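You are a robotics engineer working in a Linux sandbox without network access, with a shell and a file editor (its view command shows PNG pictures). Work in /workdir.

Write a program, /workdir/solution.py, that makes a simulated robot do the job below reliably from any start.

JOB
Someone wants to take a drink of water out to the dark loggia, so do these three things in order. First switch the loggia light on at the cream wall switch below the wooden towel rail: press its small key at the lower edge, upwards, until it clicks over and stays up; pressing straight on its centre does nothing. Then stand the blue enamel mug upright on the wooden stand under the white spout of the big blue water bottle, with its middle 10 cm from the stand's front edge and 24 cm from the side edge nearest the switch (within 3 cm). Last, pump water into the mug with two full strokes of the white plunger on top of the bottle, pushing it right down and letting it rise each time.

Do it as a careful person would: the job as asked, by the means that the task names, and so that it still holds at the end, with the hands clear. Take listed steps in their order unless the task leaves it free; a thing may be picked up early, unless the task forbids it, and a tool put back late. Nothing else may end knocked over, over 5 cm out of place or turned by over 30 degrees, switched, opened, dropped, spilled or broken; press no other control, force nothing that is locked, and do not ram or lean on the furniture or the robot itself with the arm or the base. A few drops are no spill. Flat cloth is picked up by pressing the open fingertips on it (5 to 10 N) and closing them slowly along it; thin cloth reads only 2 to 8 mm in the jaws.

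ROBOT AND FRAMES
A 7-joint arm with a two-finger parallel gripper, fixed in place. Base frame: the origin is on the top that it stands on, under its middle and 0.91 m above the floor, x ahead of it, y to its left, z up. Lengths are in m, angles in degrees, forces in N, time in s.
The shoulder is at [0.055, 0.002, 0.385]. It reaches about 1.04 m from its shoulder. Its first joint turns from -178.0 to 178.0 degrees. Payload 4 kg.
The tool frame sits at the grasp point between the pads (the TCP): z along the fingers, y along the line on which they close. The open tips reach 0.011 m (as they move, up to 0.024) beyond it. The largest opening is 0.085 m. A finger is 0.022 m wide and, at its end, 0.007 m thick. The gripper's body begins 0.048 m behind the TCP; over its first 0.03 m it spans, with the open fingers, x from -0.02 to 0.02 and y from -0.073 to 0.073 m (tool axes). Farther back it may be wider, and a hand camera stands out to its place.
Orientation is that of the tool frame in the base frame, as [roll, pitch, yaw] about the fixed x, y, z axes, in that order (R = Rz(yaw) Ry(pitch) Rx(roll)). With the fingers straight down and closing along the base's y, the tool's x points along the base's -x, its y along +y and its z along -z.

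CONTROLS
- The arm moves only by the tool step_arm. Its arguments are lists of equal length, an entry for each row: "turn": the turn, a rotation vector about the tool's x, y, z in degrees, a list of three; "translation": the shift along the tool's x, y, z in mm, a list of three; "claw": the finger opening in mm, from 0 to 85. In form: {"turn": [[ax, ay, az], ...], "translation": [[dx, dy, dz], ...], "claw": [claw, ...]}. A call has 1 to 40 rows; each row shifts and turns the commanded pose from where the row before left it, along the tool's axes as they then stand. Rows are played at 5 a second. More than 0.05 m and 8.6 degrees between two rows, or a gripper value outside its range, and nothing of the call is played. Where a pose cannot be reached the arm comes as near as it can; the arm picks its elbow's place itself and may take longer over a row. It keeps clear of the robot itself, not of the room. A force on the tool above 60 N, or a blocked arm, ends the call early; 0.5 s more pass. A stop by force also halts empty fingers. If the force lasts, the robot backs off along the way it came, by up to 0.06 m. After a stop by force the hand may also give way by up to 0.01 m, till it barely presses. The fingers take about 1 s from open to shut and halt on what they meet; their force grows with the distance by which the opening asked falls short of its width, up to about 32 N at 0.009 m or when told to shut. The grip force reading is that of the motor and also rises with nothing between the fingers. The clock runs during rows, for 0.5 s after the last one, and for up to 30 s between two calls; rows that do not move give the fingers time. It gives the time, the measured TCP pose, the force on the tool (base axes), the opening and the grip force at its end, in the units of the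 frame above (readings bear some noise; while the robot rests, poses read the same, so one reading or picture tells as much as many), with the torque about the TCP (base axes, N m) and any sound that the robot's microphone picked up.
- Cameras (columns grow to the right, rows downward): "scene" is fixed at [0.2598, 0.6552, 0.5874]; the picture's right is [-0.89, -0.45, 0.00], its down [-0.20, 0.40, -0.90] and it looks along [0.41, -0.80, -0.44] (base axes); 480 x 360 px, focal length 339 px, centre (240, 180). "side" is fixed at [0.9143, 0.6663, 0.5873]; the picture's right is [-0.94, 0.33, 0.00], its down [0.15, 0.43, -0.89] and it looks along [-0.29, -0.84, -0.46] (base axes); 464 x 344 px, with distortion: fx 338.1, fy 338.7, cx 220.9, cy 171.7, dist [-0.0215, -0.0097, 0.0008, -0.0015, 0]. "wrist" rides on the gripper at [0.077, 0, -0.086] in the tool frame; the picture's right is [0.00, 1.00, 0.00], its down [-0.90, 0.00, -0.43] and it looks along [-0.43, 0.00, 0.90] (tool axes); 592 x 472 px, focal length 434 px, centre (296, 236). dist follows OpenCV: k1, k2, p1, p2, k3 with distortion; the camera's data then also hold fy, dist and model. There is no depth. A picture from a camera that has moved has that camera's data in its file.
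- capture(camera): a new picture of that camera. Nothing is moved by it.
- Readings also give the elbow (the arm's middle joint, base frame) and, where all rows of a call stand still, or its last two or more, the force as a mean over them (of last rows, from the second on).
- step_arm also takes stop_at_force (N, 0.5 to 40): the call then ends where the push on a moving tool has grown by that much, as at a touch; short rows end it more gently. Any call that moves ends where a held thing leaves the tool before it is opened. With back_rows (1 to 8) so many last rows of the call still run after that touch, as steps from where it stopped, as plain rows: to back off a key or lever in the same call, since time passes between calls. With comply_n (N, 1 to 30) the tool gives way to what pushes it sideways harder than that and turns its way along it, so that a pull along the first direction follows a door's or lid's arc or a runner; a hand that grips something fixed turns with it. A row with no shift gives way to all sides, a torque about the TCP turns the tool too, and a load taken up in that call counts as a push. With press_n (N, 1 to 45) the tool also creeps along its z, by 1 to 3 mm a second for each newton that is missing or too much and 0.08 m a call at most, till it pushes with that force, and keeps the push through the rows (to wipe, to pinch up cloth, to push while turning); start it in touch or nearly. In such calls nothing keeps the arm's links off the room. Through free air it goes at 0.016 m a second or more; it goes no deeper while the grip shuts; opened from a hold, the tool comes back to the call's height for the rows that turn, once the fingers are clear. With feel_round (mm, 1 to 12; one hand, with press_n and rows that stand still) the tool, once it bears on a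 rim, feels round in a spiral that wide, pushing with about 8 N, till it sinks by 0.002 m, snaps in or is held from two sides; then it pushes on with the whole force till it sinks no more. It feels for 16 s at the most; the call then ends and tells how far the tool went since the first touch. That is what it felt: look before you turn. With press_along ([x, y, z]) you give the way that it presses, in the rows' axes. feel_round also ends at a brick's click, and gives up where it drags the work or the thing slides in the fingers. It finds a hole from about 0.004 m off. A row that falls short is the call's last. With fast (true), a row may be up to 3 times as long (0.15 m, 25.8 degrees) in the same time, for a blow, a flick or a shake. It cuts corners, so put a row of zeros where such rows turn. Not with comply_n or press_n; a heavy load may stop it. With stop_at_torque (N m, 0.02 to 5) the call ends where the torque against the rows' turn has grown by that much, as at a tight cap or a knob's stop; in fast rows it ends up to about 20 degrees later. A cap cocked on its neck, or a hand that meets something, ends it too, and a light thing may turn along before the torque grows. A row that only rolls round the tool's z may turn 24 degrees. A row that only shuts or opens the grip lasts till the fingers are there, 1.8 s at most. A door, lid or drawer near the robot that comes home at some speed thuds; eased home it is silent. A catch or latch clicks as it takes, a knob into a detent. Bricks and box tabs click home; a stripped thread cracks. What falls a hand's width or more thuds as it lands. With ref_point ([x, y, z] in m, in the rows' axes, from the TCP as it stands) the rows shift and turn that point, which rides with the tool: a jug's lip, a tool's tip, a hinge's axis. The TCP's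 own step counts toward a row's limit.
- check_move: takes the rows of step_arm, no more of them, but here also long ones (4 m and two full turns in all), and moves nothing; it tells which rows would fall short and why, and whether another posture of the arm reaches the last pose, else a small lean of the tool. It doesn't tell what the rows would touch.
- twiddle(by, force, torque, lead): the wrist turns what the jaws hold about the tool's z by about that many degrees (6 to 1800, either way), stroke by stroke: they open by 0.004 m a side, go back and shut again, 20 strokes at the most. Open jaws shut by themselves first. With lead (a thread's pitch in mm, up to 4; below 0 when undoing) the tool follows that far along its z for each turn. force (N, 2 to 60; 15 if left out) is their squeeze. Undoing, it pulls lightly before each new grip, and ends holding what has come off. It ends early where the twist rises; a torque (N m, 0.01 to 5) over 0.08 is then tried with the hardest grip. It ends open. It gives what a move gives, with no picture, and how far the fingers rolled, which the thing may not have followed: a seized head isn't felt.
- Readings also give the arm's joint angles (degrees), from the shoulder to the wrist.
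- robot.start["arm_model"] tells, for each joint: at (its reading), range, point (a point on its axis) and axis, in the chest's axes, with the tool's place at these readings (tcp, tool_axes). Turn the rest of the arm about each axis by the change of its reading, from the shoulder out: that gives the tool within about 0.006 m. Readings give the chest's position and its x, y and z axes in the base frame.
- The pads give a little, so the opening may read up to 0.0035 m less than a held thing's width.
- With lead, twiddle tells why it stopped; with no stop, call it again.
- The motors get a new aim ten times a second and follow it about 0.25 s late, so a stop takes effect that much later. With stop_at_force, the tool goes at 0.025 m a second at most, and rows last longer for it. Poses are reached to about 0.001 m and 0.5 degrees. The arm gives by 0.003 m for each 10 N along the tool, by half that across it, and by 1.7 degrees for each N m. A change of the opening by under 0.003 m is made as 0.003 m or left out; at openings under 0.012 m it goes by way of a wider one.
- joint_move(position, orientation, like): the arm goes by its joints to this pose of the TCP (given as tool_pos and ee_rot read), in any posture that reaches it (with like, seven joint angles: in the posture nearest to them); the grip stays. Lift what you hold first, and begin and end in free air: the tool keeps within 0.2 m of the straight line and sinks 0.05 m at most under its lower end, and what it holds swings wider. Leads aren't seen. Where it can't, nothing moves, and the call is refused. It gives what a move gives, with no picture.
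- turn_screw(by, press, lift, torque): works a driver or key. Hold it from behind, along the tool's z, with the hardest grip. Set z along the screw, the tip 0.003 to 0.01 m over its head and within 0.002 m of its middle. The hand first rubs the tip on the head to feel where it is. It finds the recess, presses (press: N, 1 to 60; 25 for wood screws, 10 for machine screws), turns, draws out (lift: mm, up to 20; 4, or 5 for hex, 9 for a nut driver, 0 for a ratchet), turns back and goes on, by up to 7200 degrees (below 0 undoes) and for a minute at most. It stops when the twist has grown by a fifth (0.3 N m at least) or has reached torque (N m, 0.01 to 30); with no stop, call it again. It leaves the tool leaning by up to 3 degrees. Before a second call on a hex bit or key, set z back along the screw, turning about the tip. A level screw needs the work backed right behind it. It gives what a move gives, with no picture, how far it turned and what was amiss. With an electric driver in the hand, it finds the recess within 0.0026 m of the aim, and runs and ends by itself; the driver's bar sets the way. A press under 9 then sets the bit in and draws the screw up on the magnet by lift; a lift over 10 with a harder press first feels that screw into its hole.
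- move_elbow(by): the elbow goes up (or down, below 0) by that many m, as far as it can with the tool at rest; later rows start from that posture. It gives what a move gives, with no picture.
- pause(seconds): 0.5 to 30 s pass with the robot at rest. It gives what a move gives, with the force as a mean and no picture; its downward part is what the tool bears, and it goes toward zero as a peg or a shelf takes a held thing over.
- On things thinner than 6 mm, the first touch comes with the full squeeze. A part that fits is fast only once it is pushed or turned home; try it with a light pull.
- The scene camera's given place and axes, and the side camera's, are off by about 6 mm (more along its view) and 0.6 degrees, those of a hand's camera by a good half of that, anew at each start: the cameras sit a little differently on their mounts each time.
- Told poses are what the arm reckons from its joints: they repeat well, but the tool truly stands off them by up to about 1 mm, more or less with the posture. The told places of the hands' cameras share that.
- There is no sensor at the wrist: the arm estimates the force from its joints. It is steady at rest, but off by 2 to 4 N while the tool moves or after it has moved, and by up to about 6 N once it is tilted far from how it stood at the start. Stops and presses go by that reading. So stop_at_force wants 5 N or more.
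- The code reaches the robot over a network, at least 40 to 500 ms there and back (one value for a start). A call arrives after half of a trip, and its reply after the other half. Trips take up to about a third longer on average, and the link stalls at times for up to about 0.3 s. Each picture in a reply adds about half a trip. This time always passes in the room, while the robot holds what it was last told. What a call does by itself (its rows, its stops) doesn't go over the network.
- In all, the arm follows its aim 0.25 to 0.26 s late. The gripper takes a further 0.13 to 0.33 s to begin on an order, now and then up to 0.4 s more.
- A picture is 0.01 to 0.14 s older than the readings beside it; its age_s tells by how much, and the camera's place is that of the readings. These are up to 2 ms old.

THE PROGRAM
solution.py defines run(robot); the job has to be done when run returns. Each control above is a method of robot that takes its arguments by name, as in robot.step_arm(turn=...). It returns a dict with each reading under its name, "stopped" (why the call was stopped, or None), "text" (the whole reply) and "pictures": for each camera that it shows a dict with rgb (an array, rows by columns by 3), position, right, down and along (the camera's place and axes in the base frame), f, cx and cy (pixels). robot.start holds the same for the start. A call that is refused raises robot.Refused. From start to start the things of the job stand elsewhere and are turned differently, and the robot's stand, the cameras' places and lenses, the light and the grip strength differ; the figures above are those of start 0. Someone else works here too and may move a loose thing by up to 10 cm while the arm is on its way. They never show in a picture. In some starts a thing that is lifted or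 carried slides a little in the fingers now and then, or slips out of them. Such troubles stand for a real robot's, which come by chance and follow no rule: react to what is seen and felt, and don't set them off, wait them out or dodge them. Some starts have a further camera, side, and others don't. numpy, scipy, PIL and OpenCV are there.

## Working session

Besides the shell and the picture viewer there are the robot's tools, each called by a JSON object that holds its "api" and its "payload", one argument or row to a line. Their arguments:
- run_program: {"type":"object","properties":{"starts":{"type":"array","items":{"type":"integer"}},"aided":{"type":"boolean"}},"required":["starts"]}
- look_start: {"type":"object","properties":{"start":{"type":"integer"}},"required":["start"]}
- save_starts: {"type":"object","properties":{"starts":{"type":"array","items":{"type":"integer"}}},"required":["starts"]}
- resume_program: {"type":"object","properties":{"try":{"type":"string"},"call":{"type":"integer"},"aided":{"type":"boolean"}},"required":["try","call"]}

Start 0 reads:
time_s: 0.0
tool_pos: [0.3765, -0.0046, 0.4434]
ee_rot: [180.0, 0.1, -179.9]
contact_force: [0.0, 0.0, 0.0]
ft_torque: [0.0, 0.0, 0.0]
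gripper_width: 0.0853
gripper_force: 0.1
joint angles: [-115.2, -32.4, -71.4, 97.4, -30.6, 93.4, -135.1]
elbow: [0.1491, 0.2131, 0.7371]
chest position: [-0.0001, -0.0001, 0.3849]
chest axes: [[1.0, 0.0, 0.0], [0.0, 1.0, 0.0], [0.0, 0.0, 1.0]]
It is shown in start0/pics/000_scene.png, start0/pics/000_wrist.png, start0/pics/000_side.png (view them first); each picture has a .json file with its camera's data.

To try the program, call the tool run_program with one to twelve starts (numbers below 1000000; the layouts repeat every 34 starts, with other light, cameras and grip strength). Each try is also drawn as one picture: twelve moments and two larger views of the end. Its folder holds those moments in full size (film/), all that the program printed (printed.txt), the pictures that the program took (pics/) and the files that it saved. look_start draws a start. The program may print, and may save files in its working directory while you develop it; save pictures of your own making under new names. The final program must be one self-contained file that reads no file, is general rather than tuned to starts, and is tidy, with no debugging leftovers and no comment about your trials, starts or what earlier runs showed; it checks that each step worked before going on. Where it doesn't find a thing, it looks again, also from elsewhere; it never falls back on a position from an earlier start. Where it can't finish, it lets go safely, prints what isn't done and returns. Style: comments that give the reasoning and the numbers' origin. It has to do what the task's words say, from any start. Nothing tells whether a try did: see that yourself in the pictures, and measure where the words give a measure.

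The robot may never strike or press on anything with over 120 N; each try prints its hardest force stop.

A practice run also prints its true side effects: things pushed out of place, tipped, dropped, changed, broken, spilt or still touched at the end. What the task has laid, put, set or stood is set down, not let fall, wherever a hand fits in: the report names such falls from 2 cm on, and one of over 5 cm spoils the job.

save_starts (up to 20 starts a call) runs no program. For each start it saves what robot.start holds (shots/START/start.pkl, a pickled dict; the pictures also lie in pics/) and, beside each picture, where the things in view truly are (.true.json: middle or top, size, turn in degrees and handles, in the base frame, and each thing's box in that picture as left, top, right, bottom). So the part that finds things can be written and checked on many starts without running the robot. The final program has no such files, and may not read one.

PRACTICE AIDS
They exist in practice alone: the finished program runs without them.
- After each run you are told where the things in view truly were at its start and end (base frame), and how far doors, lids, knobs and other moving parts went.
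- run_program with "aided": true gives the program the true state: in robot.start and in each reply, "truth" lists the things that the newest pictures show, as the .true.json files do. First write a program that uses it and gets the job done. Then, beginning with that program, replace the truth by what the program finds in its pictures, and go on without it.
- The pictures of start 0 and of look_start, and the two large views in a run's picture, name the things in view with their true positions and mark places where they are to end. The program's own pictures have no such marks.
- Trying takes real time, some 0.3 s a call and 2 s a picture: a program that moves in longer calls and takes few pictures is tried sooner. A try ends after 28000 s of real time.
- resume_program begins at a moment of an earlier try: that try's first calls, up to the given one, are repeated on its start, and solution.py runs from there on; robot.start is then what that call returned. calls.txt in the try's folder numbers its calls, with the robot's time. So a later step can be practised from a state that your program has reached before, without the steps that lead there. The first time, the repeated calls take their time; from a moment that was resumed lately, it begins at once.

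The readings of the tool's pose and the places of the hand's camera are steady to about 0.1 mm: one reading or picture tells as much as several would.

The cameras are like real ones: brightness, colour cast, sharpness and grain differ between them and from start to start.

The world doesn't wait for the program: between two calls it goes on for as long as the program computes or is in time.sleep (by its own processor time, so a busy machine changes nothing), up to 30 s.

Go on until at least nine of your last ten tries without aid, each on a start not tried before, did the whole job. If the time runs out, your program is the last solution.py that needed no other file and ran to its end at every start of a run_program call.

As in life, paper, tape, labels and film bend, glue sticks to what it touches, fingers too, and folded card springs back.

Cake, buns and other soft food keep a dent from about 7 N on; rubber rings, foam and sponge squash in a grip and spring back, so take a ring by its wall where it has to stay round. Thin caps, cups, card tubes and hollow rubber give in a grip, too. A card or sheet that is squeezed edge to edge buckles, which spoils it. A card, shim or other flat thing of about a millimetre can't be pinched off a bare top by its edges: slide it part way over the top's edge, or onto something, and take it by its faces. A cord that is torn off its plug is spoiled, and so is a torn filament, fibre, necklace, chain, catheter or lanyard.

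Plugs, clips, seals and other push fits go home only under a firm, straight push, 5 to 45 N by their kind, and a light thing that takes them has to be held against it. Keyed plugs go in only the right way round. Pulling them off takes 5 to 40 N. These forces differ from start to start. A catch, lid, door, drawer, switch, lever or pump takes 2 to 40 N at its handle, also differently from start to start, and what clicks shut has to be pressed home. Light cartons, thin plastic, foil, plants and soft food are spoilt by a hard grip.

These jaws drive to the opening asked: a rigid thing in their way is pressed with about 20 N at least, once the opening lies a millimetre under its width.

```bash
cd /workdir; ls -laR . | head -50; cat start0/pics/*.json
```

```text
.:
total 16
drwxr-xr-x  4 agent agent 4096 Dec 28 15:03 .
drwxr-xr-x 22 root  root  4096 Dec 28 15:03 ..
drwxr-xr-x  2 agent agent 4096 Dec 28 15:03 pics
drwxr-xr-x  3 agent agent 4096 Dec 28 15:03 start0

./pics:
total 8
drwxr-xr-x 2 agent agent 4096 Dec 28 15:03 .
drwxr-xr-x 4 agent agent 4096 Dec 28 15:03 ..

./start0:
total 12
drwxr-xr-x 3 agent agent 4096 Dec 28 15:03 .
drwxr-xr-x 4 agent agent 4096 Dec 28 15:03 ..
drwxr-xr-x 2 agent agent 4096 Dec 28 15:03 pics

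./start0/pics:
total 940
drwxr-xr-x 2 agent agent   4096 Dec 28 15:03 .
drwxr-xr-x 3 agent agent   4096 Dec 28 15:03 ..
-rw-r--r-- 1 agent agent    197 Jan  1  1970 000_scene.json
-rw-r--r-- 1 agent agent 257644 Jan  1  1970 000_scene.png
-rw-r--r-- 1 agent agent    277 Jan  1  1970 000_side.json
-rw-r--r-- 1 agent agent 228591 Jan  1  1970 000_side.png
-rw-r--r-- 1 agent agent    195 Jan  1  1970 000_wrist.json
-rw-r--r-- 1 agent agent 452266 Jan  1  1970 000_wrist.png
{"position": [0.2598, 0.6552, 0.5874], "right": [-0.8913, -0.4534, 0.0], "down": [-0.2009, 0.395, -0.8964], "along": [0.4065, -0.799, -0.4432], "f": 339.2, "cx": 240.0, "cy": 180.0, "age_s": 0.042}{"position": [0.9143, 0.6663, 0.5873], "right": [-0.9443, 0.329, 0.0], "down": [0.1499, 0.4303, -0.8902], "along": [-0.2928, -0.8406, -0.4557], "f": 338.1, "cx": 220.9, "cy": 171.7, "fy": 338.7, "dist": [-0.0215, -0.0097, 0.0008, -0.0015, 0], "model": "radial", "age_s": 0.015}{"position": [0.2995, -0.0051, 0.5299], "right": [0.0003, 1.0, -0.0017], "down": [0.902, 0.0005, 0.4319], "along": [0.4319, -0.0016, -0.902], "f": 433.5, "cx": 296.0, "cy": 236.0, "age_s": 0.035}
```

View /workdir/start0/pics/000_scene.png

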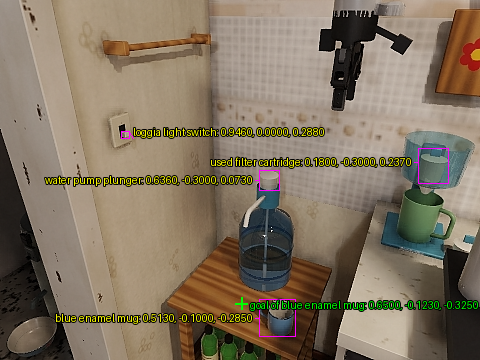

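View /workdir/start0/pics/000_wrist.png

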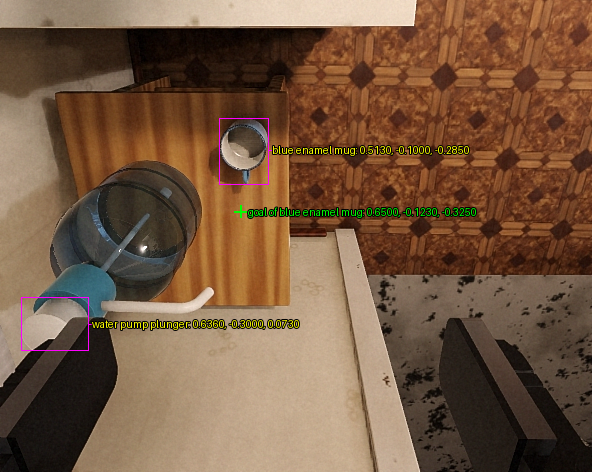

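View /workdir/start0/pics/000_side.png

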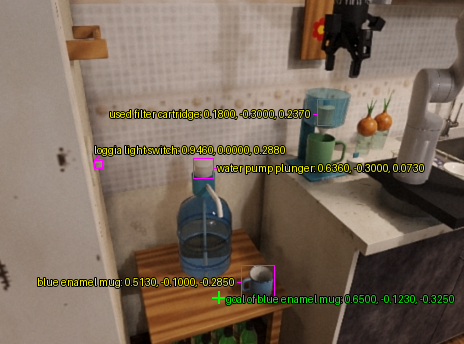

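{"api": "save_starts", "payload": {
  "starts": [0,1,2,3,4,5,6,7,8,9,10,11,12,13,14,15,16,17,18,19]
}}

```text
shots/0: start.pkl, pics/000_scene.true.json, pics/000_wrist.true.json, pics/000_side.true.json
shots/1: start.pkl, pics/000_scene.true.json, pics/000_wrist.true.json, pics/000_side.true.json
shots/2: start.pkl, pics/000_scene.true.json, pics/000_wrist.true.json, pics/000_side.true.json
shots/3: start.pkl, pics/000_scene.true.json, pics/000_wrist.true.json, pics/000_side.true.json
shots/4: start.pkl, pics/000_scene.true.json, pics/000_wrist.true.json, pics/000_side.true.json
shots/5: start.pkl, pics/000_scene.true.json, pics/000_wrist.true.json, pics/000_side.true.json
shots/6: start.pkl, pics/000_scene.true.json, pics/000_wrist.true.json, pics/000_side.true.json
shots/7: start.pkl, pics/000_scene.true.json, pics/000_wrist.true.json, pics/000_side.true.json
shots/8: start.pkl, pics/000_scene.true.json, pics/000_wrist.true.json, pics/000_side.true.json
shots/9: start.pkl, pics/000_scene.true.json, pics/000_wrist.true.json, pics/000_side.true.json
shots/10: start.pkl, pics/000_scene.true.json, pics/000_wrist.true.json, pics/000_side.true.json
shots/11: start.pkl, pics/000_scene.true.json, pics/000_wrist.true.json, pics/000_side.true.json
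shots/12: start.pkl, pics/000_scene.true.json, pics/000_wrist.true.json, pics/000_side.true.json
shots/13: start.pkl, pics/000_scene.true.json, pics/000_wrist.true.json, pics/000_side.true.json
shots/14: start.pkl, pics/000_scene.true.json, pics/000_wrist.true.json, pics/000_side.true.json
shots/15: start.pkl, pics/000_scene.true.json, pics/000_wrist.true.json, pics/000_side.true.json
shots/16: start.pkl, pics/000_scene.true.json, pics/000_wrist.true.json, pics/000_side.true.json
shots/17: start.pkl, pics/000_scene.true.json, pics/000_wrist.true.json, pics/000_side.true.json
shots/18: start.pkl, pics/000_scene.true.json, pics/000_wrist.true.json, pics/000_side.true.json
shots/19: start.pkl, pics/000_scene.true.json, pics/000_wrist.true.json, pics/000_side.true.json
```

{"api": "save_starts", "payload": {
  "starts": [20,21,22,23,24,25,26,27,28,29,30,31,32,33,34,35,36,37,38,39]
}}

```text
shots/20: start.pkl, pics/000_scene.true.json, pics/000_wrist.true.json, pics/000_side.true.json
shots/21: start.pkl, pics/000_scene.true.json, pics/000_wrist.true.json, pics/000_side.true.json
shots/22: start.pkl, pics/000_scene.true.json, pics/000_wrist.true.json, pics/000_side.true.json
shots/23: start.pkl, pics/000_scene.true.json, pics/000_wrist.true.json, pics/000_side.true.json
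shots/24: start.pkl, pics/000_scene.true.json, pics/000_wrist.true.json, pics/000_side.true.json
shots/25: start.pkl, pics/000_scene.true.json, pics/000_wrist.true.json, pics/000_side.true.json
shots/26: start.pkl, pics/000_scene.true.json, pics/000_wrist.true.json, pics/000_side.true.json
shots/27: start.pkl, pics/000_scene.true.json, pics/000_wrist.true.json, pics/000_side.true.json
shots/28: start.pkl, pics/000_scene.true.json, pics/000_wrist.true.json, pics/000_side.true.json
shots/29: start.pkl, pics/000_scene.true.json, pics/000_wrist.true.json, pics/000_side.true.json
shots/30: start.pkl, pics/000_scene.true.json, pics/000_wrist.true.json, pics/000_side.true.json
shots/31: start.pkl, pics/000_scene.true.json, pics/000_wrist.true.json, pics/000_side.true.json
shots/32: start.pkl, pics/000_scene.true.json, pics/000_wrist.true.json, pics/000_side.true.json
shots/33: start.pkl, pics/000_scene.true.json, pics/000_wrist.true.json, pics/000_side.true.json
shots/34: start.pkl, pics/000_scene.true.json, pics/000_wrist.true.json, pics/000_side.true.json
shots/35: start.pkl, pics/000_scene.true.json, pics/000_wrist.true.json, pics/000_side.true.json
shots/36: start.pkl, pics/000_scene.true.json, pics/000_wrist.true.json, pics/000_side.true.json
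shots/37: start.pkl, pics/000_scene.true.json, pics/000_wrist.true.json, pics/000_side.true.json
shots/38: start.pkl, pics/000_scene.true.json, pics/000_wrist.true.json, pics/000_side.true.json
shots/39: start.pkl, pics/000_scene.true.json, pics/000_wrist.true.json, pics/000_side.true.json
```

```bash
cd /workdir; ls . shots shots/0 shots/0/pics; nproc; python3 -V; python3 -c "import cv2, scipy, numpy; print(cv2.__version__, scipy.__version__, numpy.__version__)"
```

```text
.:
pics
shots
start0

shots:
0
1
10
11
12
13
14
15
16
17
18
19
2
20
21
22
23
24
25
26
27
28
29
3
30
31
32
33
34
35
36
37
38
39
4
5
6
7
8
9

shots/0:
pics
start.pkl

shots/0/pics:
000_scene.json
000_scene.png
000_scene.true.json
000_side.json
000_side.png
000_side.true.json
000_wrist.json
000_wrist.png
000_wrist.true.json
2
Python 3.13.15
4.12.0 1.16.1 2.3.5
```

```bash
cd /workdir; cat shots/0/pics/*.true.json; echo; python3 -c "
import pickle
d=pickle.load(open('shots/0/start.pkl','rb'))
for k,v in d.items():
    if k!='pictures': print(k,':',v)
    else:
        for c,p in v.items(): print(c,{a:(b if a!='rgb' else b.shape) for a,b in p.items()})
"
```

```text
{"time_s": 0.0, "things": [{"name": "loggia light switch", "centre": [0.946, 0.0, 0.288], "handles": [[0.943, 0.0, 0.288]], "moves": "slides", "axis": [0.0, 0.0, 1.0], "now": -0.0, "shut_open": [0.0, 0.014], "box": [121, 131, 129, 138]}, {"name": "blue enamel mug", "centre": [0.513, -0.1, -0.285], "size": [0.116, 0.082, 0.08], "yaw": 0.0, "tilt": 0, "foot_top_z": [-0.325, -0.245], "handles": [[0.566, -0.1, -0.277]], "box": [259, 299, 295, 336]}, {"name": "water pump cup spot", "top": [0.65, -0.123, -0.325], "size": [0.1, 0.1], "yaw": 0.0}, {"name": "water pump plunger", "centre": [0.636, -0.3, 0.073], "handles": [[0.636, -0.3, 0.113]], "moves":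 "slides", "axis": [0.0, 0.0, -1.0], "now": -0.0, "shut_open": [0.0, 0.03], "box": [259, 170, 279, 190]}, {"name": "used filter cartridge", "centre": [0.18, -0.3, 0.237], "size": [0.064, 0.064, 0.085], "yaw": -180.0, "tilt": 0, "foot_top_z": [0.194, 0.279], "handles": [[0.18, -0.3, 0.27]], "box": [418, 148, 448, 183]}]}{"time_s": 0.0, "things": [{"name": "loggia light switch", "centre": [0.946, 0.0, 0.288], "handles": [[0.943, 0.0, 0.288]], "moves": "slides", "axis": [0.0, 0.0, 1.0], "now": -0.0, "shut_open": [0.0, 0.014], "box": [94, 160, 102, 168]}, {"name": "blue enamel mug", "centre": [0.513, -0.1, -0.285], "size": [0.116, 0.082, 0.08], "yaw": 0.0, "tilt": 0, "foot_top_z": [-0.325, -0.245], "handles": [[0.566, -0.1, -0.277]], "box": [241, 265, 274, 299]}, {"name": "water pump cup spot", "top": [0.65, -0.123, -0.325], "size": [0.1, 0.1], "yaw": 0.0}, {"name": "water pump plunger", "centre": [0.636, -0.3, 0.073], "handles": [[0.636, -0.3, 0.113]], "moves": "slides", "axis": [0.0, 0.0, -1.0], "now": -0.0, "shut_open": [0.0, 0.03], "box": [193, 158, 213, 178]}, {"name": "used filter cartridge", "centre": [0.18, -0.3, 0.237], "size": [0.064, 0.064, 0.085], "yaw": -180.0, "tilt": 0, "foot_top_z": [0.194, 0.279], "handles": [[0.18, -0.3, 0.27]], "box": [317, 99, 335, 125]}]}{"time_s": 0.0, "things": [{"name": "loggia light switch", "centre": [0.946, 0.0, 0.288], "handles": [[0.943, 0.0, 0.288]], "moves": "slides", "axis": [0.0, 0.0, 1.0], "now": -0.0, "shut_open": [0.0, 0.014]}, {"name": "blue enamel mug", "centre": [0.513, -0.1, -0.285], "size": [0.116, 0.082, 0.08], "yaw": 0.0, "tilt": 0, "foot_top_z": [-0.325, -0.245], "handles": [[0.566, -0.1, -0.277]], "box": [219, 118, 268, 184]}, {"name": "water pump cup spot", "top": [0.65, -0.123, -0.325], "size": [0.1, 0.1], "yaw":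 0.0}, {"name": "water pump plunger", "centre": [0.636, -0.3, 0.073], "handles": [[0.636, -0.3, 0.113]], "moves": "slides", "axis": [0.0, 0.0, -1.0], "now": -0.0, "shut_open": [0.0, 0.03], "box": [21, 297, 88, 350]}, {"name": "used filter cartridge", "centre": [0.18, -0.3, 0.237], "size": [0.064, 0.064, 0.085], "yaw": -180.0, "tilt": 0, "foot_top_z": [0.194, 0.279], "handles": [[0.18, -0.3, 0.27]]}]}
stopped : None
text : time_s: 0.0
tool_pos: [0.3765, -0.0046, 0.4434]
ee_rot: [180.0, 0.1, -179.9]
contact_force: [0.0, 0.0, 0.0]
ft_torque: [0.0, 0.0, 0.0]
gripper_width: 0.0853
gripper_force: 0.1
joint angles: [-115.2, -32.4, -71.4, 97.4, -30.6, 93.4, -135.1]
elbow: [0.1491, 0.2131, 0.7371]
chest position: [-0.0001, -0.0001, 0.3849]
chest axes: [[1.0, 0.0, 0.0], [0.0, 1.0, 0.0], [0.0, 0.0, 1.0]]
time_s : 0.0
tool_pos : [0.3765, -0.0046, 0.4434]
ee_rot : [180.0, 0.1, -179.9]
contact_force : [0.0, 0.0, 0.0]
ft_torque : [0.0, 0.0, 0.0]
gripper_width : 0.0853
gripper_force : 0.1
joint angles : [-115.2, -32.4, -71.4, 97.4, -30.6, 93.4, -135.1]
elbow : [0.1491, 0.2131, 0.7371]
chest position : [-0.0001, -0.0001, 0.3849]
chest axes : [[1.0, 0.0, 0.0], [0.0, 1.0, 0.0], [0.0, 0.0, 1.0]]
scene {'position': array([0.2598, 0.6552, 0.5874]), 'right': array([-0.8913, -0.4534,  0.    ]), 'down': array([-0.2009,  0.395 , -0.8964]), 'along': array([ 0.4065, -0.799 , -0.4432]), 'f': 339.2, 'cx': 240.0, 'cy': 180.0, 'age_s': 0.042, 'rgb': (360, 480, 3)}
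wrist {'position': array([ 0.2995, -0.0051,  0.5299]), 'right': array([ 3.0e-04,  1.0e+00, -1.7e-03]), 'down': array([9.020e-01, 5.000e-04, 4.319e-01]), 'along': array([ 0.4319, -0.0016, -0.902 ]), 'f': 433.5, 'cx': 296.0, 'cy': 236.0, 'age_s': 0.035, 'rgb': (472, 592, 3)}
side {'position': array([0.9143, 0.6663, 0.5873]), 'right': array([-0.9443,  0.329 ,  0.    ]), 'down': array([ 0.1499,  0.4303, -0.8902]), 'along': array([-0.2928, -0.8406, -0.4557]), 'f': 338.1, 'cx': 220.9, 'cy': 171.7, 'fy': 338.7, 'dist': array([-0.0215, -0.0097,  0.0008, -0.0015,  0.    ]), 'model': 'radial', 'age_s': 0.015, 'rgb': (344, 464, 3)}
arm_model : {'at': [-115.18, -32.39, -71.41, 97.37, -30.59, 93.43, -135.1], 'range': [[-175.0, 175.0], [-126.0, 126.0], [-175.0, 175.0], [2.0, 145.0], [-175.0, 175.0], [-117.0, 117.0], [-175.0, 175.0]], 'point': [[0.06, 0.0, -0.1283], [0.0551, 0.0023, 0.0], [0.0973, 0.107, 0.1777], [0.1493, 0.2127, 0.3521], [0.3008, 0.0698, 0.3616], [0.3759, -0.0046, 0.368], [0.3762, -0.0046, 0.2006]], 'axis': [[0.0, 0.0, 1.0], [0.905, -0.4255, 0.0], [-0.2279, -0.4848, -0.8444], [0.629, 0.5887, -0.5077], [-0.7079, 0.7037, -0.061], [0.705, 0.7092, 0.0002], [-0.001, 0.0007, 1.0]], 'slides': [False, False, False, False, False, False, False], 'tcp': [0.3764, -0.0047, 0.0585], 'tool_axes': [[-1.0, -0.0011, -0.001], [-0.0011, 1.0, -0.0007], [0.001, -0.0007, -1.0]]}
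```

```bash
cd /workdir; cat > summ.py <<'E'
import pickle,json,sys,glob
import numpy as np
for s in range(40):
    d=pickle.load(open(f'shots/{s}/start.pkl','rb'))
    T={}
    for f in glob.glob(f'shots/{s}/pics/*.true.json'):
        for t in json.load(open(f))['things']: T[t['name']]=t
    sw=T.get('loggia light switch');m=T.get('blue enamel mug');sp=T.get('water pump cup spot');pl=T.get('water pump plunger')
    print(s,list(d['pictures']),'tcp',d['tool_pos'],d['ee_rot'],'ch',d['chest position'])
    print('    sw',sw['centre'],sw['handles'],'mug',m['centre'],m['yaw'],m['size'],'spot',sp['top'],sp['yaw'],'pl',pl['handles'],pl['shut_open'],sw['shut_open'], [k for k in T if k not in('loggia light switch','blue enamel mug','water pump cup spot','water pump plunger','used filter cartridge')])
E
python3 summ.py
```

```text
0 ['scene', 'wrist', 'side'] tcp [0.3765, -0.0046, 0.4434] [180.0, 0.1, -179.9] ch [-0.0001, -0.0001, 0.3849]
    sw [0.946, 0.0, 0.288] [[0.943, 0.0, 0.288]] mug [0.513, -0.1, -0.285] 0.0 [0.116, 0.082, 0.08] spot [0.65, -0.123, -0.325] 0.0 pl [[0.636, -0.3, 0.113]] [0.0, 0.03] [0.0, 0.014] []
1 ['scene', 'wrist', 'side'] tcp [0.367, -0.0821, 0.5167] [-180.0, 0.1, -180.0] ch [-0.0002, -0.0001, 0.3847]
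    sw [0.897, 0.0, 0.288] [[0.893, 0.0, 0.288]] mug [0.477, -0.114, -0.285] 0.0 [0.116, 0.082, 0.08] spot [0.6, -0.123, -0.325] 0.0 pl [[0.6, -0.314, 0.113]] [0.0, 0.03] [0.0, 0.014] []
2 ['scene', 'wrist', 'side'] tcp [0.3257, -0.3245, 0.4277] [-180.0, -0.1, -180.0] ch [0.0, -0.0, 0.3847]
    sw [0.896, 0.05, 0.288] [[0.893, 0.05, 0.288]] mug [0.51, -0.05, -0.285] 0.0 [0.116, 0.082, 0.08] spot [0.6, -0.073, -0.325] 0.0 pl [[0.633, -0.25, 0.113]] [0.0, 0.03] [0.0, 0.014] ['painted bread board', 'drip water filter', 'green jug']
3 ['scene', 'wrist', 'side'] tcp [0.4178, -0.191, 0.481] [-180.0, 0.0, -180.0] ch [0.0001, 0.0, 0.3847]
    sw [0.846, 0.05, 0.288] [[0.843, 0.05, 0.288]] mug [0.452, -0.05, -0.285] 0.0 [0.116, 0.082, 0.08] spot [0.55, -0.073, -0.325] 0.0 pl [[0.575, -0.25, 0.113]] [0.0, 0.03] [0.0, 0.014] ['painted bread board']
4 ['scene', 'wrist', 'side'] tcp [0.3191, -0.2956, 0.483] [-180.0, 0.0, 180.0] ch [0.0001, -0.0001, 0.3847]
    sw [0.896, 0.05, 0.288] [[0.893, 0.05, 0.288]] mug [0.477, -0.068, -0.285] 0.0 [0.116, 0.082, 0.08] spot [0.6, -0.073, -0.325] 0.0 pl [[0.6, -0.268, 0.113]] [0.0, 0.03] [0.0, 0.014] ['painted bread board', 'drip water filter']
5 ['scene', 'wrist', 'side'] tcp [0.4415, 0.316, 0.4386] [180.0, 0.0, -180.0] ch [0.0, -0.0001, 0.3848]
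    sw [0.946, 0.05, 0.288] [[0.943, 0.05, 0.288]] mug [0.557, -0.05, -0.285] 0.0 [0.116, 0.082, 0.08] spot [0.65, -0.073, -0.325] 0.0 pl [[0.68, -0.25, 0.113]] [0.0, 0.03] [0.0, 0.014] []
6 ['scene', 'wrist', 'side'] tcp [0.3837, -0.2824, 0.438] [-180.0, 0.0, 180.0] ch [-0.0001, -0.0001, 0.3849]
    sw [0.846, 0.0, 0.288] [[0.843, 0.0, 0.288]] mug [0.446, -0.1, -0.285] 0.0 [0.116, 0.082, 0.08] spot [0.55, -0.123, -0.325] 0.0 pl [[0.569, -0.3, 0.113]] [0.0, 0.03] [0.0, 0.014] ['painted bread board']
7 ['scene', 'wrist', 'side'] tcp [0.3634, 0.0998, 0.4735] [-179.9, 0.1, 179.8] ch [-0.0, 0.0001, 0.3848]
    sw [0.897, 0.0, 0.288] [[0.893, 0.0, 0.288]] mug [0.49, -0.1, -0.285] 0.0 [0.116, 0.082, 0.08] spot [0.6, -0.123, -0.325] 0.0 pl [[0.613, -0.3, 0.113]] [0.0, 0.03] [0.0, 0.014] []
8 ['scene', 'wrist', 'side'] tcp [0.4414, -0.1536, 0.4882] [180.0, 0.0, 180.0] ch [-0.0002, 0.0001, 0.3848]
    sw [0.897, 0.0, 0.288] [[0.893, 0.0, 0.288]] mug [0.494, -0.1, -0.285] 0.0 [0.116, 0.082, 0.08] spot [0.6, -0.123, -0.325] 0.0 pl [[0.617, -0.3, 0.113]] [0.0, 0.03] [0.0, 0.014] []
9 ['scene', 'wrist', 'side'] tcp [0.3551, -0.1226, 0.5173] [179.9, 0.0, -180.0] ch [0.0, 0.0, 0.3848]
    sw [0.896, 0.0, 0.288] [[0.893, 0.0, 0.288]] mug [0.477, -0.081, -0.285] 0.0 [0.116, 0.082, 0.08] spot [0.6, -0.123, -0.325] 0.0 pl [[0.6, -0.281, 0.113]] [0.0, 0.03] [0.0, 0.014] ['painted bread board']
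10 ['scene', 'wrist', 'side'] tcp [0.4281, 0.2053, 0.4578] [179.9, 0.1, -180.0] ch [-0.0001, -0.0001, 0.3848]
    sw [0.896, 0.0, 0.288] [[0.893, 0.0, 0.288]] mug [0.477, -0.112, -0.285] 0.0 [0.116, 0.082, 0.08] spot [0.6, -0.123, -0.325] 0.0 pl [[0.6, -0.312, 0.113]] [0.0, 0.03] [0.0, 0.014] []
11 ['scene', 'wrist', 'side'] tcp [0.2794, -0.3177, 0.4685] [-179.9, 0.0, 180.0] ch [0.0002, -0.0001, 0.385]
    sw [0.896, 0.0, 0.288] [[0.893, 0.0, 0.288]] mug [0.503, -0.1, -0.285] 0.0 [0.116, 0.082, 0.08] spot [0.6, -0.123, -0.325] 0.0 pl [[0.626, -0.3, 0.113]] [0.0, 0.03] [0.0, 0.014] ['painted bread board', 'drip water filter', 'green jug']
12 ['scene', 'wrist', 'side'] tcp [0.4421, 0.1021, 0.4522] [-179.8, 0.2, 179.9] ch [0.0, 0.0001, 0.3848]
    sw [0.846, 0.05, 0.288] [[0.843, 0.05, 0.288]] mug [0.427, -0.069, -0.285] 0.0 [0.116, 0.082, 0.08] spot [0.55, -0.073, -0.325] 0.0 pl [[0.55, -0.269, 0.113]] [0.0, 0.03] [0.0, 0.014] []
13 ['scene', 'wrist', 'side'] tcp [0.4455, 0.2452, 0.4814] [-180.0, 0.0, 180.0] ch [0.0001, 0.0, 0.3849]
    sw [0.897, 0.0, 0.288] [[0.893, 0.0, 0.288]] mug [0.477, -0.12, -0.285] 0.0 [0.116, 0.082, 0.08] spot [0.6, -0.123, -0.325] 0.0 pl [[0.6, -0.32, 0.113]] [0.0, 0.03] [0.0, 0.014] []
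14 ['scene', 'wrist', 'side'] tcp [0.429, 0.1382, 0.4635] [180.0, 0.1, 180.0] ch [0.0001, -0.0001, 0.3849]
    sw [0.896, 0.0, 0.288] [[0.893, 0.0, 0.288]] mug [0.477, -0.085, -0.285] 0.0 [0.116, 0.082, 0.08] spot [0.6, -0.123, -0.325] 0.0 pl [[0.6, -0.285, 0.113]] [0.0, 0.03] [0.0, 0.014] []
15 ['scene', 'wrist', 'side'] tcp [0.3022, -0.326, 0.4517] [-180.0, 0.0, 180.0] ch [-0.0, -0.0001, 0.3846]
    sw [0.946, 0.0, 0.288] [[0.943, 0.0, 0.288]] mug [0.527, -0.088, -0.285] 0.0 [0.116, 0.082, 0.08] spot [0.65, -0.123, -0.325] 0.0 pl [[0.65, -0.288, 0.113]] [0.0, 0.03] [0.0, 0.014] ['painted bread board', 'drip water filter', 'green jug']
16 ['scene', 'wrist', 'side'] tcp [0.4515, -0.0879, 0.4504] [180.0, 0.1, 179.9] ch [-0.0, -0.0, 0.3849]
    sw [0.846, 0.0, 0.288] [[0.843, 0.0, 0.288]] mug [0.457, -0.1, -0.285] 0.0 [0.116, 0.082, 0.08] spot [0.55, -0.123, -0.325] 0.0 pl [[0.58, -0.3, 0.113]] [0.0, 0.03] [0.0, 0.014] []
17 ['scene', 'wrist', 'side'] tcp [0.487, -0.0392, 0.4588] [-179.9, -0.1, -179.9] ch [0.0, -0.0002, 0.3849]
    sw [0.946, 0.0, 0.288] [[0.943, 0.0, 0.288]] mug [0.551, -0.1, -0.285] 0.0 [0.116, 0.082, 0.08] spot [0.65, -0.123, -0.325] 0.0 pl [[0.674, -0.3, 0.113]] [0.0, 0.03] [0.0, 0.014] []
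18 ['scene', 'wrist', 'side'] tcp [0.3836, -0.197, 0.508] [-180.0, 0.0, 179.9] ch [0.0001, -0.0001, 0.3849]
    sw [0.896, 0.05, 0.288] [[0.893, 0.05, 0.288]] mug [0.5, -0.05, -0.285] 0.0 [0.116, 0.082, 0.08] spot [0.6, -0.073, -0.325] 0.0 pl [[0.623, -0.25, 0.113]] [0.0, 0.03] [0.0, 0.014] ['painted bread board']
19 ['scene', 'wrist', 'side'] tcp [0.3613, 0.1063, 0.4998] [179.9, 0.1, 180.0] ch [0.0, -0.0001, 0.3847]
    sw [0.897, 0.05, 0.288] [[0.893, 0.05, 0.288]] mug [0.503, -0.05, -0.285] 0.0 [0.116, 0.082, 0.08] spot [0.6, -0.073, -0.325] 0.0 pl [[0.626, -0.25, 0.113]] [0.0, 0.03] [0.0, 0.014] []
20 ['scene', 'wrist', 'side'] tcp [0.377, -0.0029, 0.4453] [179.9, 0.2, -179.9] ch [0.0001, 0.0001, 0.3849]
    sw [0.896, 0.0, 0.288] [[0.893, 0.0, 0.288]] mug [0.501, -0.1, -0.285] 0.0 [0.116, 0.082, 0.08] spot [0.6, -0.123, -0.325] 0.0 pl [[0.624, -0.3, 0.113]] [0.0, 0.03] [0.0, 0.014] []
21 ['scene', 'wrist', 'side'] tcp [0.421, 0.0895, 0.4283] [180.0, 0.0, -179.8] ch [-0.0002, -0.0001, 0.3849]
    sw [0.946, 0.0, 0.288] [[0.943, 0.0, 0.288]] mug [0.554, -0.1, -0.285] 0.0 [0.116, 0.082, 0.08] spot [0.65, -0.123, -0.325] 0.0 pl [[0.677, -0.3, 0.113]] [0.0, 0.03] [0.0, 0.014] []
22 ['scene', 'wrist', 'side'] tcp [0.4045, -0.2187, 0.4265] [180.0, 0.0, 180.0] ch [-0.0001, 0.0, 0.3848]
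    sw [0.896, 0.0, 0.288] [[0.893, 0.0, 0.288]] mug [0.509, -0.1, -0.285] 0.0 [0.116, 0.082, 0.08] spot [0.6, -0.123, -0.325] 0.0 pl [[0.632, -0.3, 0.113]] [0.0, 0.03] [0.0, 0.014] ['painted bread board', 'drip water filter']
23 ['scene', 'wrist', 'side'] tcp [0.3745, 0.0438, 0.4918] [179.9, 0.1, -179.9] ch [0.0001, 0.0002, 0.3848]
    sw [0.846, 0.0, 0.288] [[0.843, 0.0, 0.288]] mug [0.458, -0.1, -0.285] 0.0 [0.116, 0.082, 0.08] spot [0.55, -0.123, -0.325] 0.0 pl [[0.581, -0.3, 0.113]] [0.0, 0.03] [0.0, 0.014] []
24 ['scene', 'wrist', 'side'] tcp [0.493, 0.1577, 0.4359] [179.9, 0.0, 179.9] ch [-0.0, 0.0001, 0.385]
    sw [0.896, 0.0, 0.288] [[0.893, 0.0, 0.288]] mug [0.499, -0.1, -0.285] 0.0 [0.116, 0.082, 0.08] spot [0.6, -0.123, -0.325] 0.0 pl [[0.622, -0.3, 0.113]] [0.0, 0.03] [0.0, 0.014] []
25 ['scene', 'wrist', 'side'] tcp [0.3677, -0.2759, 0.4725] [179.9, 0.0, -180.0] ch [-0.0001, 0.0, 0.3849]
    sw [0.896, 0.05, 0.288] [[0.893, 0.05, 0.288]] mug [0.477, -0.035, -0.285] 0.0 [0.116, 0.082, 0.08] spot [0.6, -0.073, -0.325] 0.0 pl [[0.6, -0.235, 0.113]] [0.0, 0.03] [0.0, 0.014] ['painted bread board', 'drip water filter']
26 ['scene', 'wrist', 'side'] tcp [0.3981, 0.2303, 0.4506] [180.0, 0.0, -180.0] ch [0.0, -0.0, 0.3847]
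    sw [0.896, 0.0, 0.288] [[0.893, 0.0, 0.288]] mug [0.506, -0.1, -0.285] 0.0 [0.116, 0.082, 0.08] spot [0.6, -0.123, -0.325] 0.0 pl [[0.629, -0.3, 0.113]] [0.0, 0.03] [0.0, 0.014] []
27 ['scene', 'wrist', 'side'] tcp [0.3772, 0.2623, 0.4599] [180.0, 0.0, -180.0] ch [0.0, -0.0002, 0.3849]
    sw [0.846, 0.0, 0.288] [[0.843, 0.0, 0.288]] mug [0.459, -0.1, -0.285] 0.0 [0.116, 0.082, 0.08] spot [0.55, -0.123, -0.325] 0.0 pl [[0.582, -0.3, 0.113]] [0.0, 0.03] [0.0, 0.014] []
28 ['scene', 'wrist', 'side'] tcp [0.5138, -0.066, 0.4325] [-179.9, 0.1, 179.9] ch [0.0, -0.0001, 0.385]
    sw [0.896, 0.0, 0.288] [[0.893, 0.0, 0.288]] mug [0.509, -0.1, -0.285] 0.0 [0.116, 0.082, 0.08] spot [0.6, -0.123, -0.325] 0.0 pl [[0.632, -0.3, 0.113]] [0.0, 0.03] [0.0, 0.014] []
29 ['scene', 'wrist', 'side'] tcp [0.3321, -0.1765, 0.5046] [-180.0, 0.0, 180.0] ch [0.0001, -0.0001, 0.3851]
    sw [0.846, 0.0, 0.288] [[0.843, 0.0, 0.288]] mug [0.458, -0.1, -0.285] 0.0 [0.116, 0.082, 0.08] spot [0.55, -0.123, -0.325] 0.0 pl [[0.581, -0.3, 0.113]] [0.0, 0.03] [0.0, 0.014] ['painted bread board']
30 ['scene', 'wrist', 'side'] tcp [0.2647, -0.3314, 0.4621] [-180.0, 0.0, -180.0] ch [0.0, 0.0001, 0.3849]
    sw [0.896, 0.0, 0.288] [[0.893, 0.0, 0.288]] mug [0.499, -0.1, -0.285] 0.0 [0.116, 0.082, 0.08] spot [0.6, -0.123, -0.325] 0.0 pl [[0.622, -0.3, 0.113]] [0.0, 0.03] [0.0, 0.014] ['painted bread board', 'drip water filter', 'green jug']
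31 ['scene', 'wrist', 'side'] tcp [0.3669, 0.0842, 0.4995] [-180.0, 0.0, 179.9] ch [-0.0001, -0.0001, 0.3848]
    sw [0.897, 0.05, 0.288] [[0.893, 0.05, 0.288]] mug [0.477, -0.035, -0.285] 0.0 [0.116, 0.082, 0.08] spot [0.6, -0.073, -0.325] 0.0 pl [[0.6, -0.235, 0.113]] [0.0, 0.03] [0.0, 0.014] []
32 ['scene', 'wrist', 'side'] tcp [0.4192, -0.2424, 0.4422] [-180.0, 0.0, 180.0] ch [-0.0001, -0.0001, 0.3847]
    sw [0.896, 0.0, 0.288] [[0.893, 0.0, 0.288]] mug [0.506, -0.1, -0.285] 0.0 [0.116, 0.082, 0.08] spot [0.6, -0.123, -0.325] 0.0 pl [[0.629, -0.3, 0.113]] [0.0, 0.03] [0.0, 0.014] ['painted bread board']
33 ['scene', 'wrist', 'side'] tcp [0.4512, 0.0852, 0.4569] [-180.0, -0.1, -179.9] ch [-0.0, 0.0001, 0.3846]
    sw [0.846, 0.0, 0.288] [[0.843, 0.0, 0.288]] mug [0.459, -0.1, -0.285] 0.0 [0.116, 0.082, 0.08] spot [0.55, -0.123, -0.325] 0.0 pl [[0.582, -0.3, 0.113]] [0.0, 0.03] [0.0, 0.014] []
34 ['scene', 'wrist', 'side'] tcp [0.3766, 0.0085, 0.4788] [-180.0, 0.1, 180.0] ch [0.0001, 0.0, 0.3847]
    sw [0.946, 0.0, 0.288] [[0.943, 0.0, 0.288]] mug [0.513, -0.1, -0.285] 0.0 [0.116, 0.082, 0.08] spot [0.65, -0.123, -0.325] 0.0 pl [[0.636, -0.3, 0.113]] [0.0, 0.03] [0.0, 0.014] []
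35 ['scene', 'wrist', 'side'] tcp [0.2825, -0.3627, 0.4213] [180.0, 0.0, -180.0] ch [0.0002, -0.0001, 0.3848]
    sw [0.896, 0.0, 0.288] [[0.893, 0.0, 0.288]] mug [0.477, -0.114, -0.285] 0.0 [0.116, 0.082, 0.08] spot [0.6, -0.123, -0.325] 0.0 pl [[0.6, -0.314, 0.113]] [0.0, 0.03] [0.0, 0.014] ['painted bread board', 'drip water filter', 'green jug']
36 ['scene', 'wrist', 'side'] tcp [0.2638, -0.2684, 0.4869] [180.0, 0.0, -179.9] ch [-0.0, 0.0001, 0.3849]
    sw [0.896, 0.05, 0.288] [[0.893, 0.05, 0.288]] mug [0.51, -0.05, -0.285] 0.0 [0.116, 0.082, 0.08] spot [0.6, -0.073, -0.325] 0.0 pl [[0.633, -0.25, 0.113]] [0.0, 0.03] [0.0, 0.014] ['painted bread board', 'drip water filter', 'green jug']
37 ['scene', 'wrist', 'side'] tcp [0.3941, -0.1709, 0.4296] [180.0, 0.1, 180.0] ch [0.0001, -0.0001, 0.3849]
    sw [0.846, 0.05, 0.288] [[0.843, 0.05, 0.288]] mug [0.452, -0.05, -0.285] 0.0 [0.116, 0.082, 0.08] spot [0.55, -0.073, -0.325] 0.0 pl [[0.575, -0.25, 0.113]] [0.0, 0.03] [0.0, 0.014] []
38 ['scene', 'wrist', 'side'] tcp [0.4482, -0.0993, 0.467] [179.9, 0.0, 179.9] ch [0.0, -0.0001, 0.3849]
    sw [0.896, 0.05, 0.288] [[0.893, 0.05, 0.288]] mug [0.477, -0.068, -0.285] 0.0 [0.116, 0.082, 0.08] spot [0.6, -0.073, -0.325] 0.0 pl [[0.6, -0.268, 0.113]] [0.0, 0.03] [0.0, 0.014] []
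39 ['scene', 'wrist', 'side'] tcp [0.4861, -0.0526, 0.4329] [180.0, 0.0, -179.9] ch [0.0001, -0.0001, 0.3849]
    sw [0.946, 0.05, 0.288] [[0.943, 0.05, 0.288]] mug [0.557, -0.05, -0.285] 0.0 [0.116, 0.082, 0.08] spot [0.65, -0.073, -0.325] 0.0 pl [[0.68, -0.25, 0.113]] [0.0, 0.03] [0.0, 0.014] []
```

```bash
cd /workdir; mkdir -p dbg; cat > mont.py <<'E'
import cv2,numpy as np,sys
def mont(files,out,cols=4,scale=1.0,labels=None):
    ims=[cv2.imread(f) if isinstance(f,str) else f for f in files]
    ims=[cv2.resize(i,None,fx=scale,fy=scale,interpolation=cv2.INTER_AREA if scale<1 else cv2.INTER_CUBIC) for i in ims]
    h=max(i.shape[0] for i in ims);w=max(i.shape[1] for i in ims)
    rows=(len(ims)+cols-1)//cols
    M=np.zeros((rows*h,cols*w,3),np.uint8)
    for k,i in enumerate(ims):
        r,c=divmod(k,cols);M[r*h:r*h+i.shape[0],c*w:c*w+i.shape[1]]=i
        cv2.putText(M,str(labels[k] if labels else k),(c*w+4,r*h+18),0,0.6,(0,255,0),2)
    cv2.imwrite(out,M)
if __name__=='__main__':
    for cam in('scene','wrist','side'):
        for j in range(3):
            ss=list(range(j*12,j*12+12))
            mont([f'shots/{s}/pics/000_{cam}.png' for s in ss],f'dbg/m_{cam}{j}.png',4,0.8,ss)
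E
python3 mont.py
```

```text
(no output)
```

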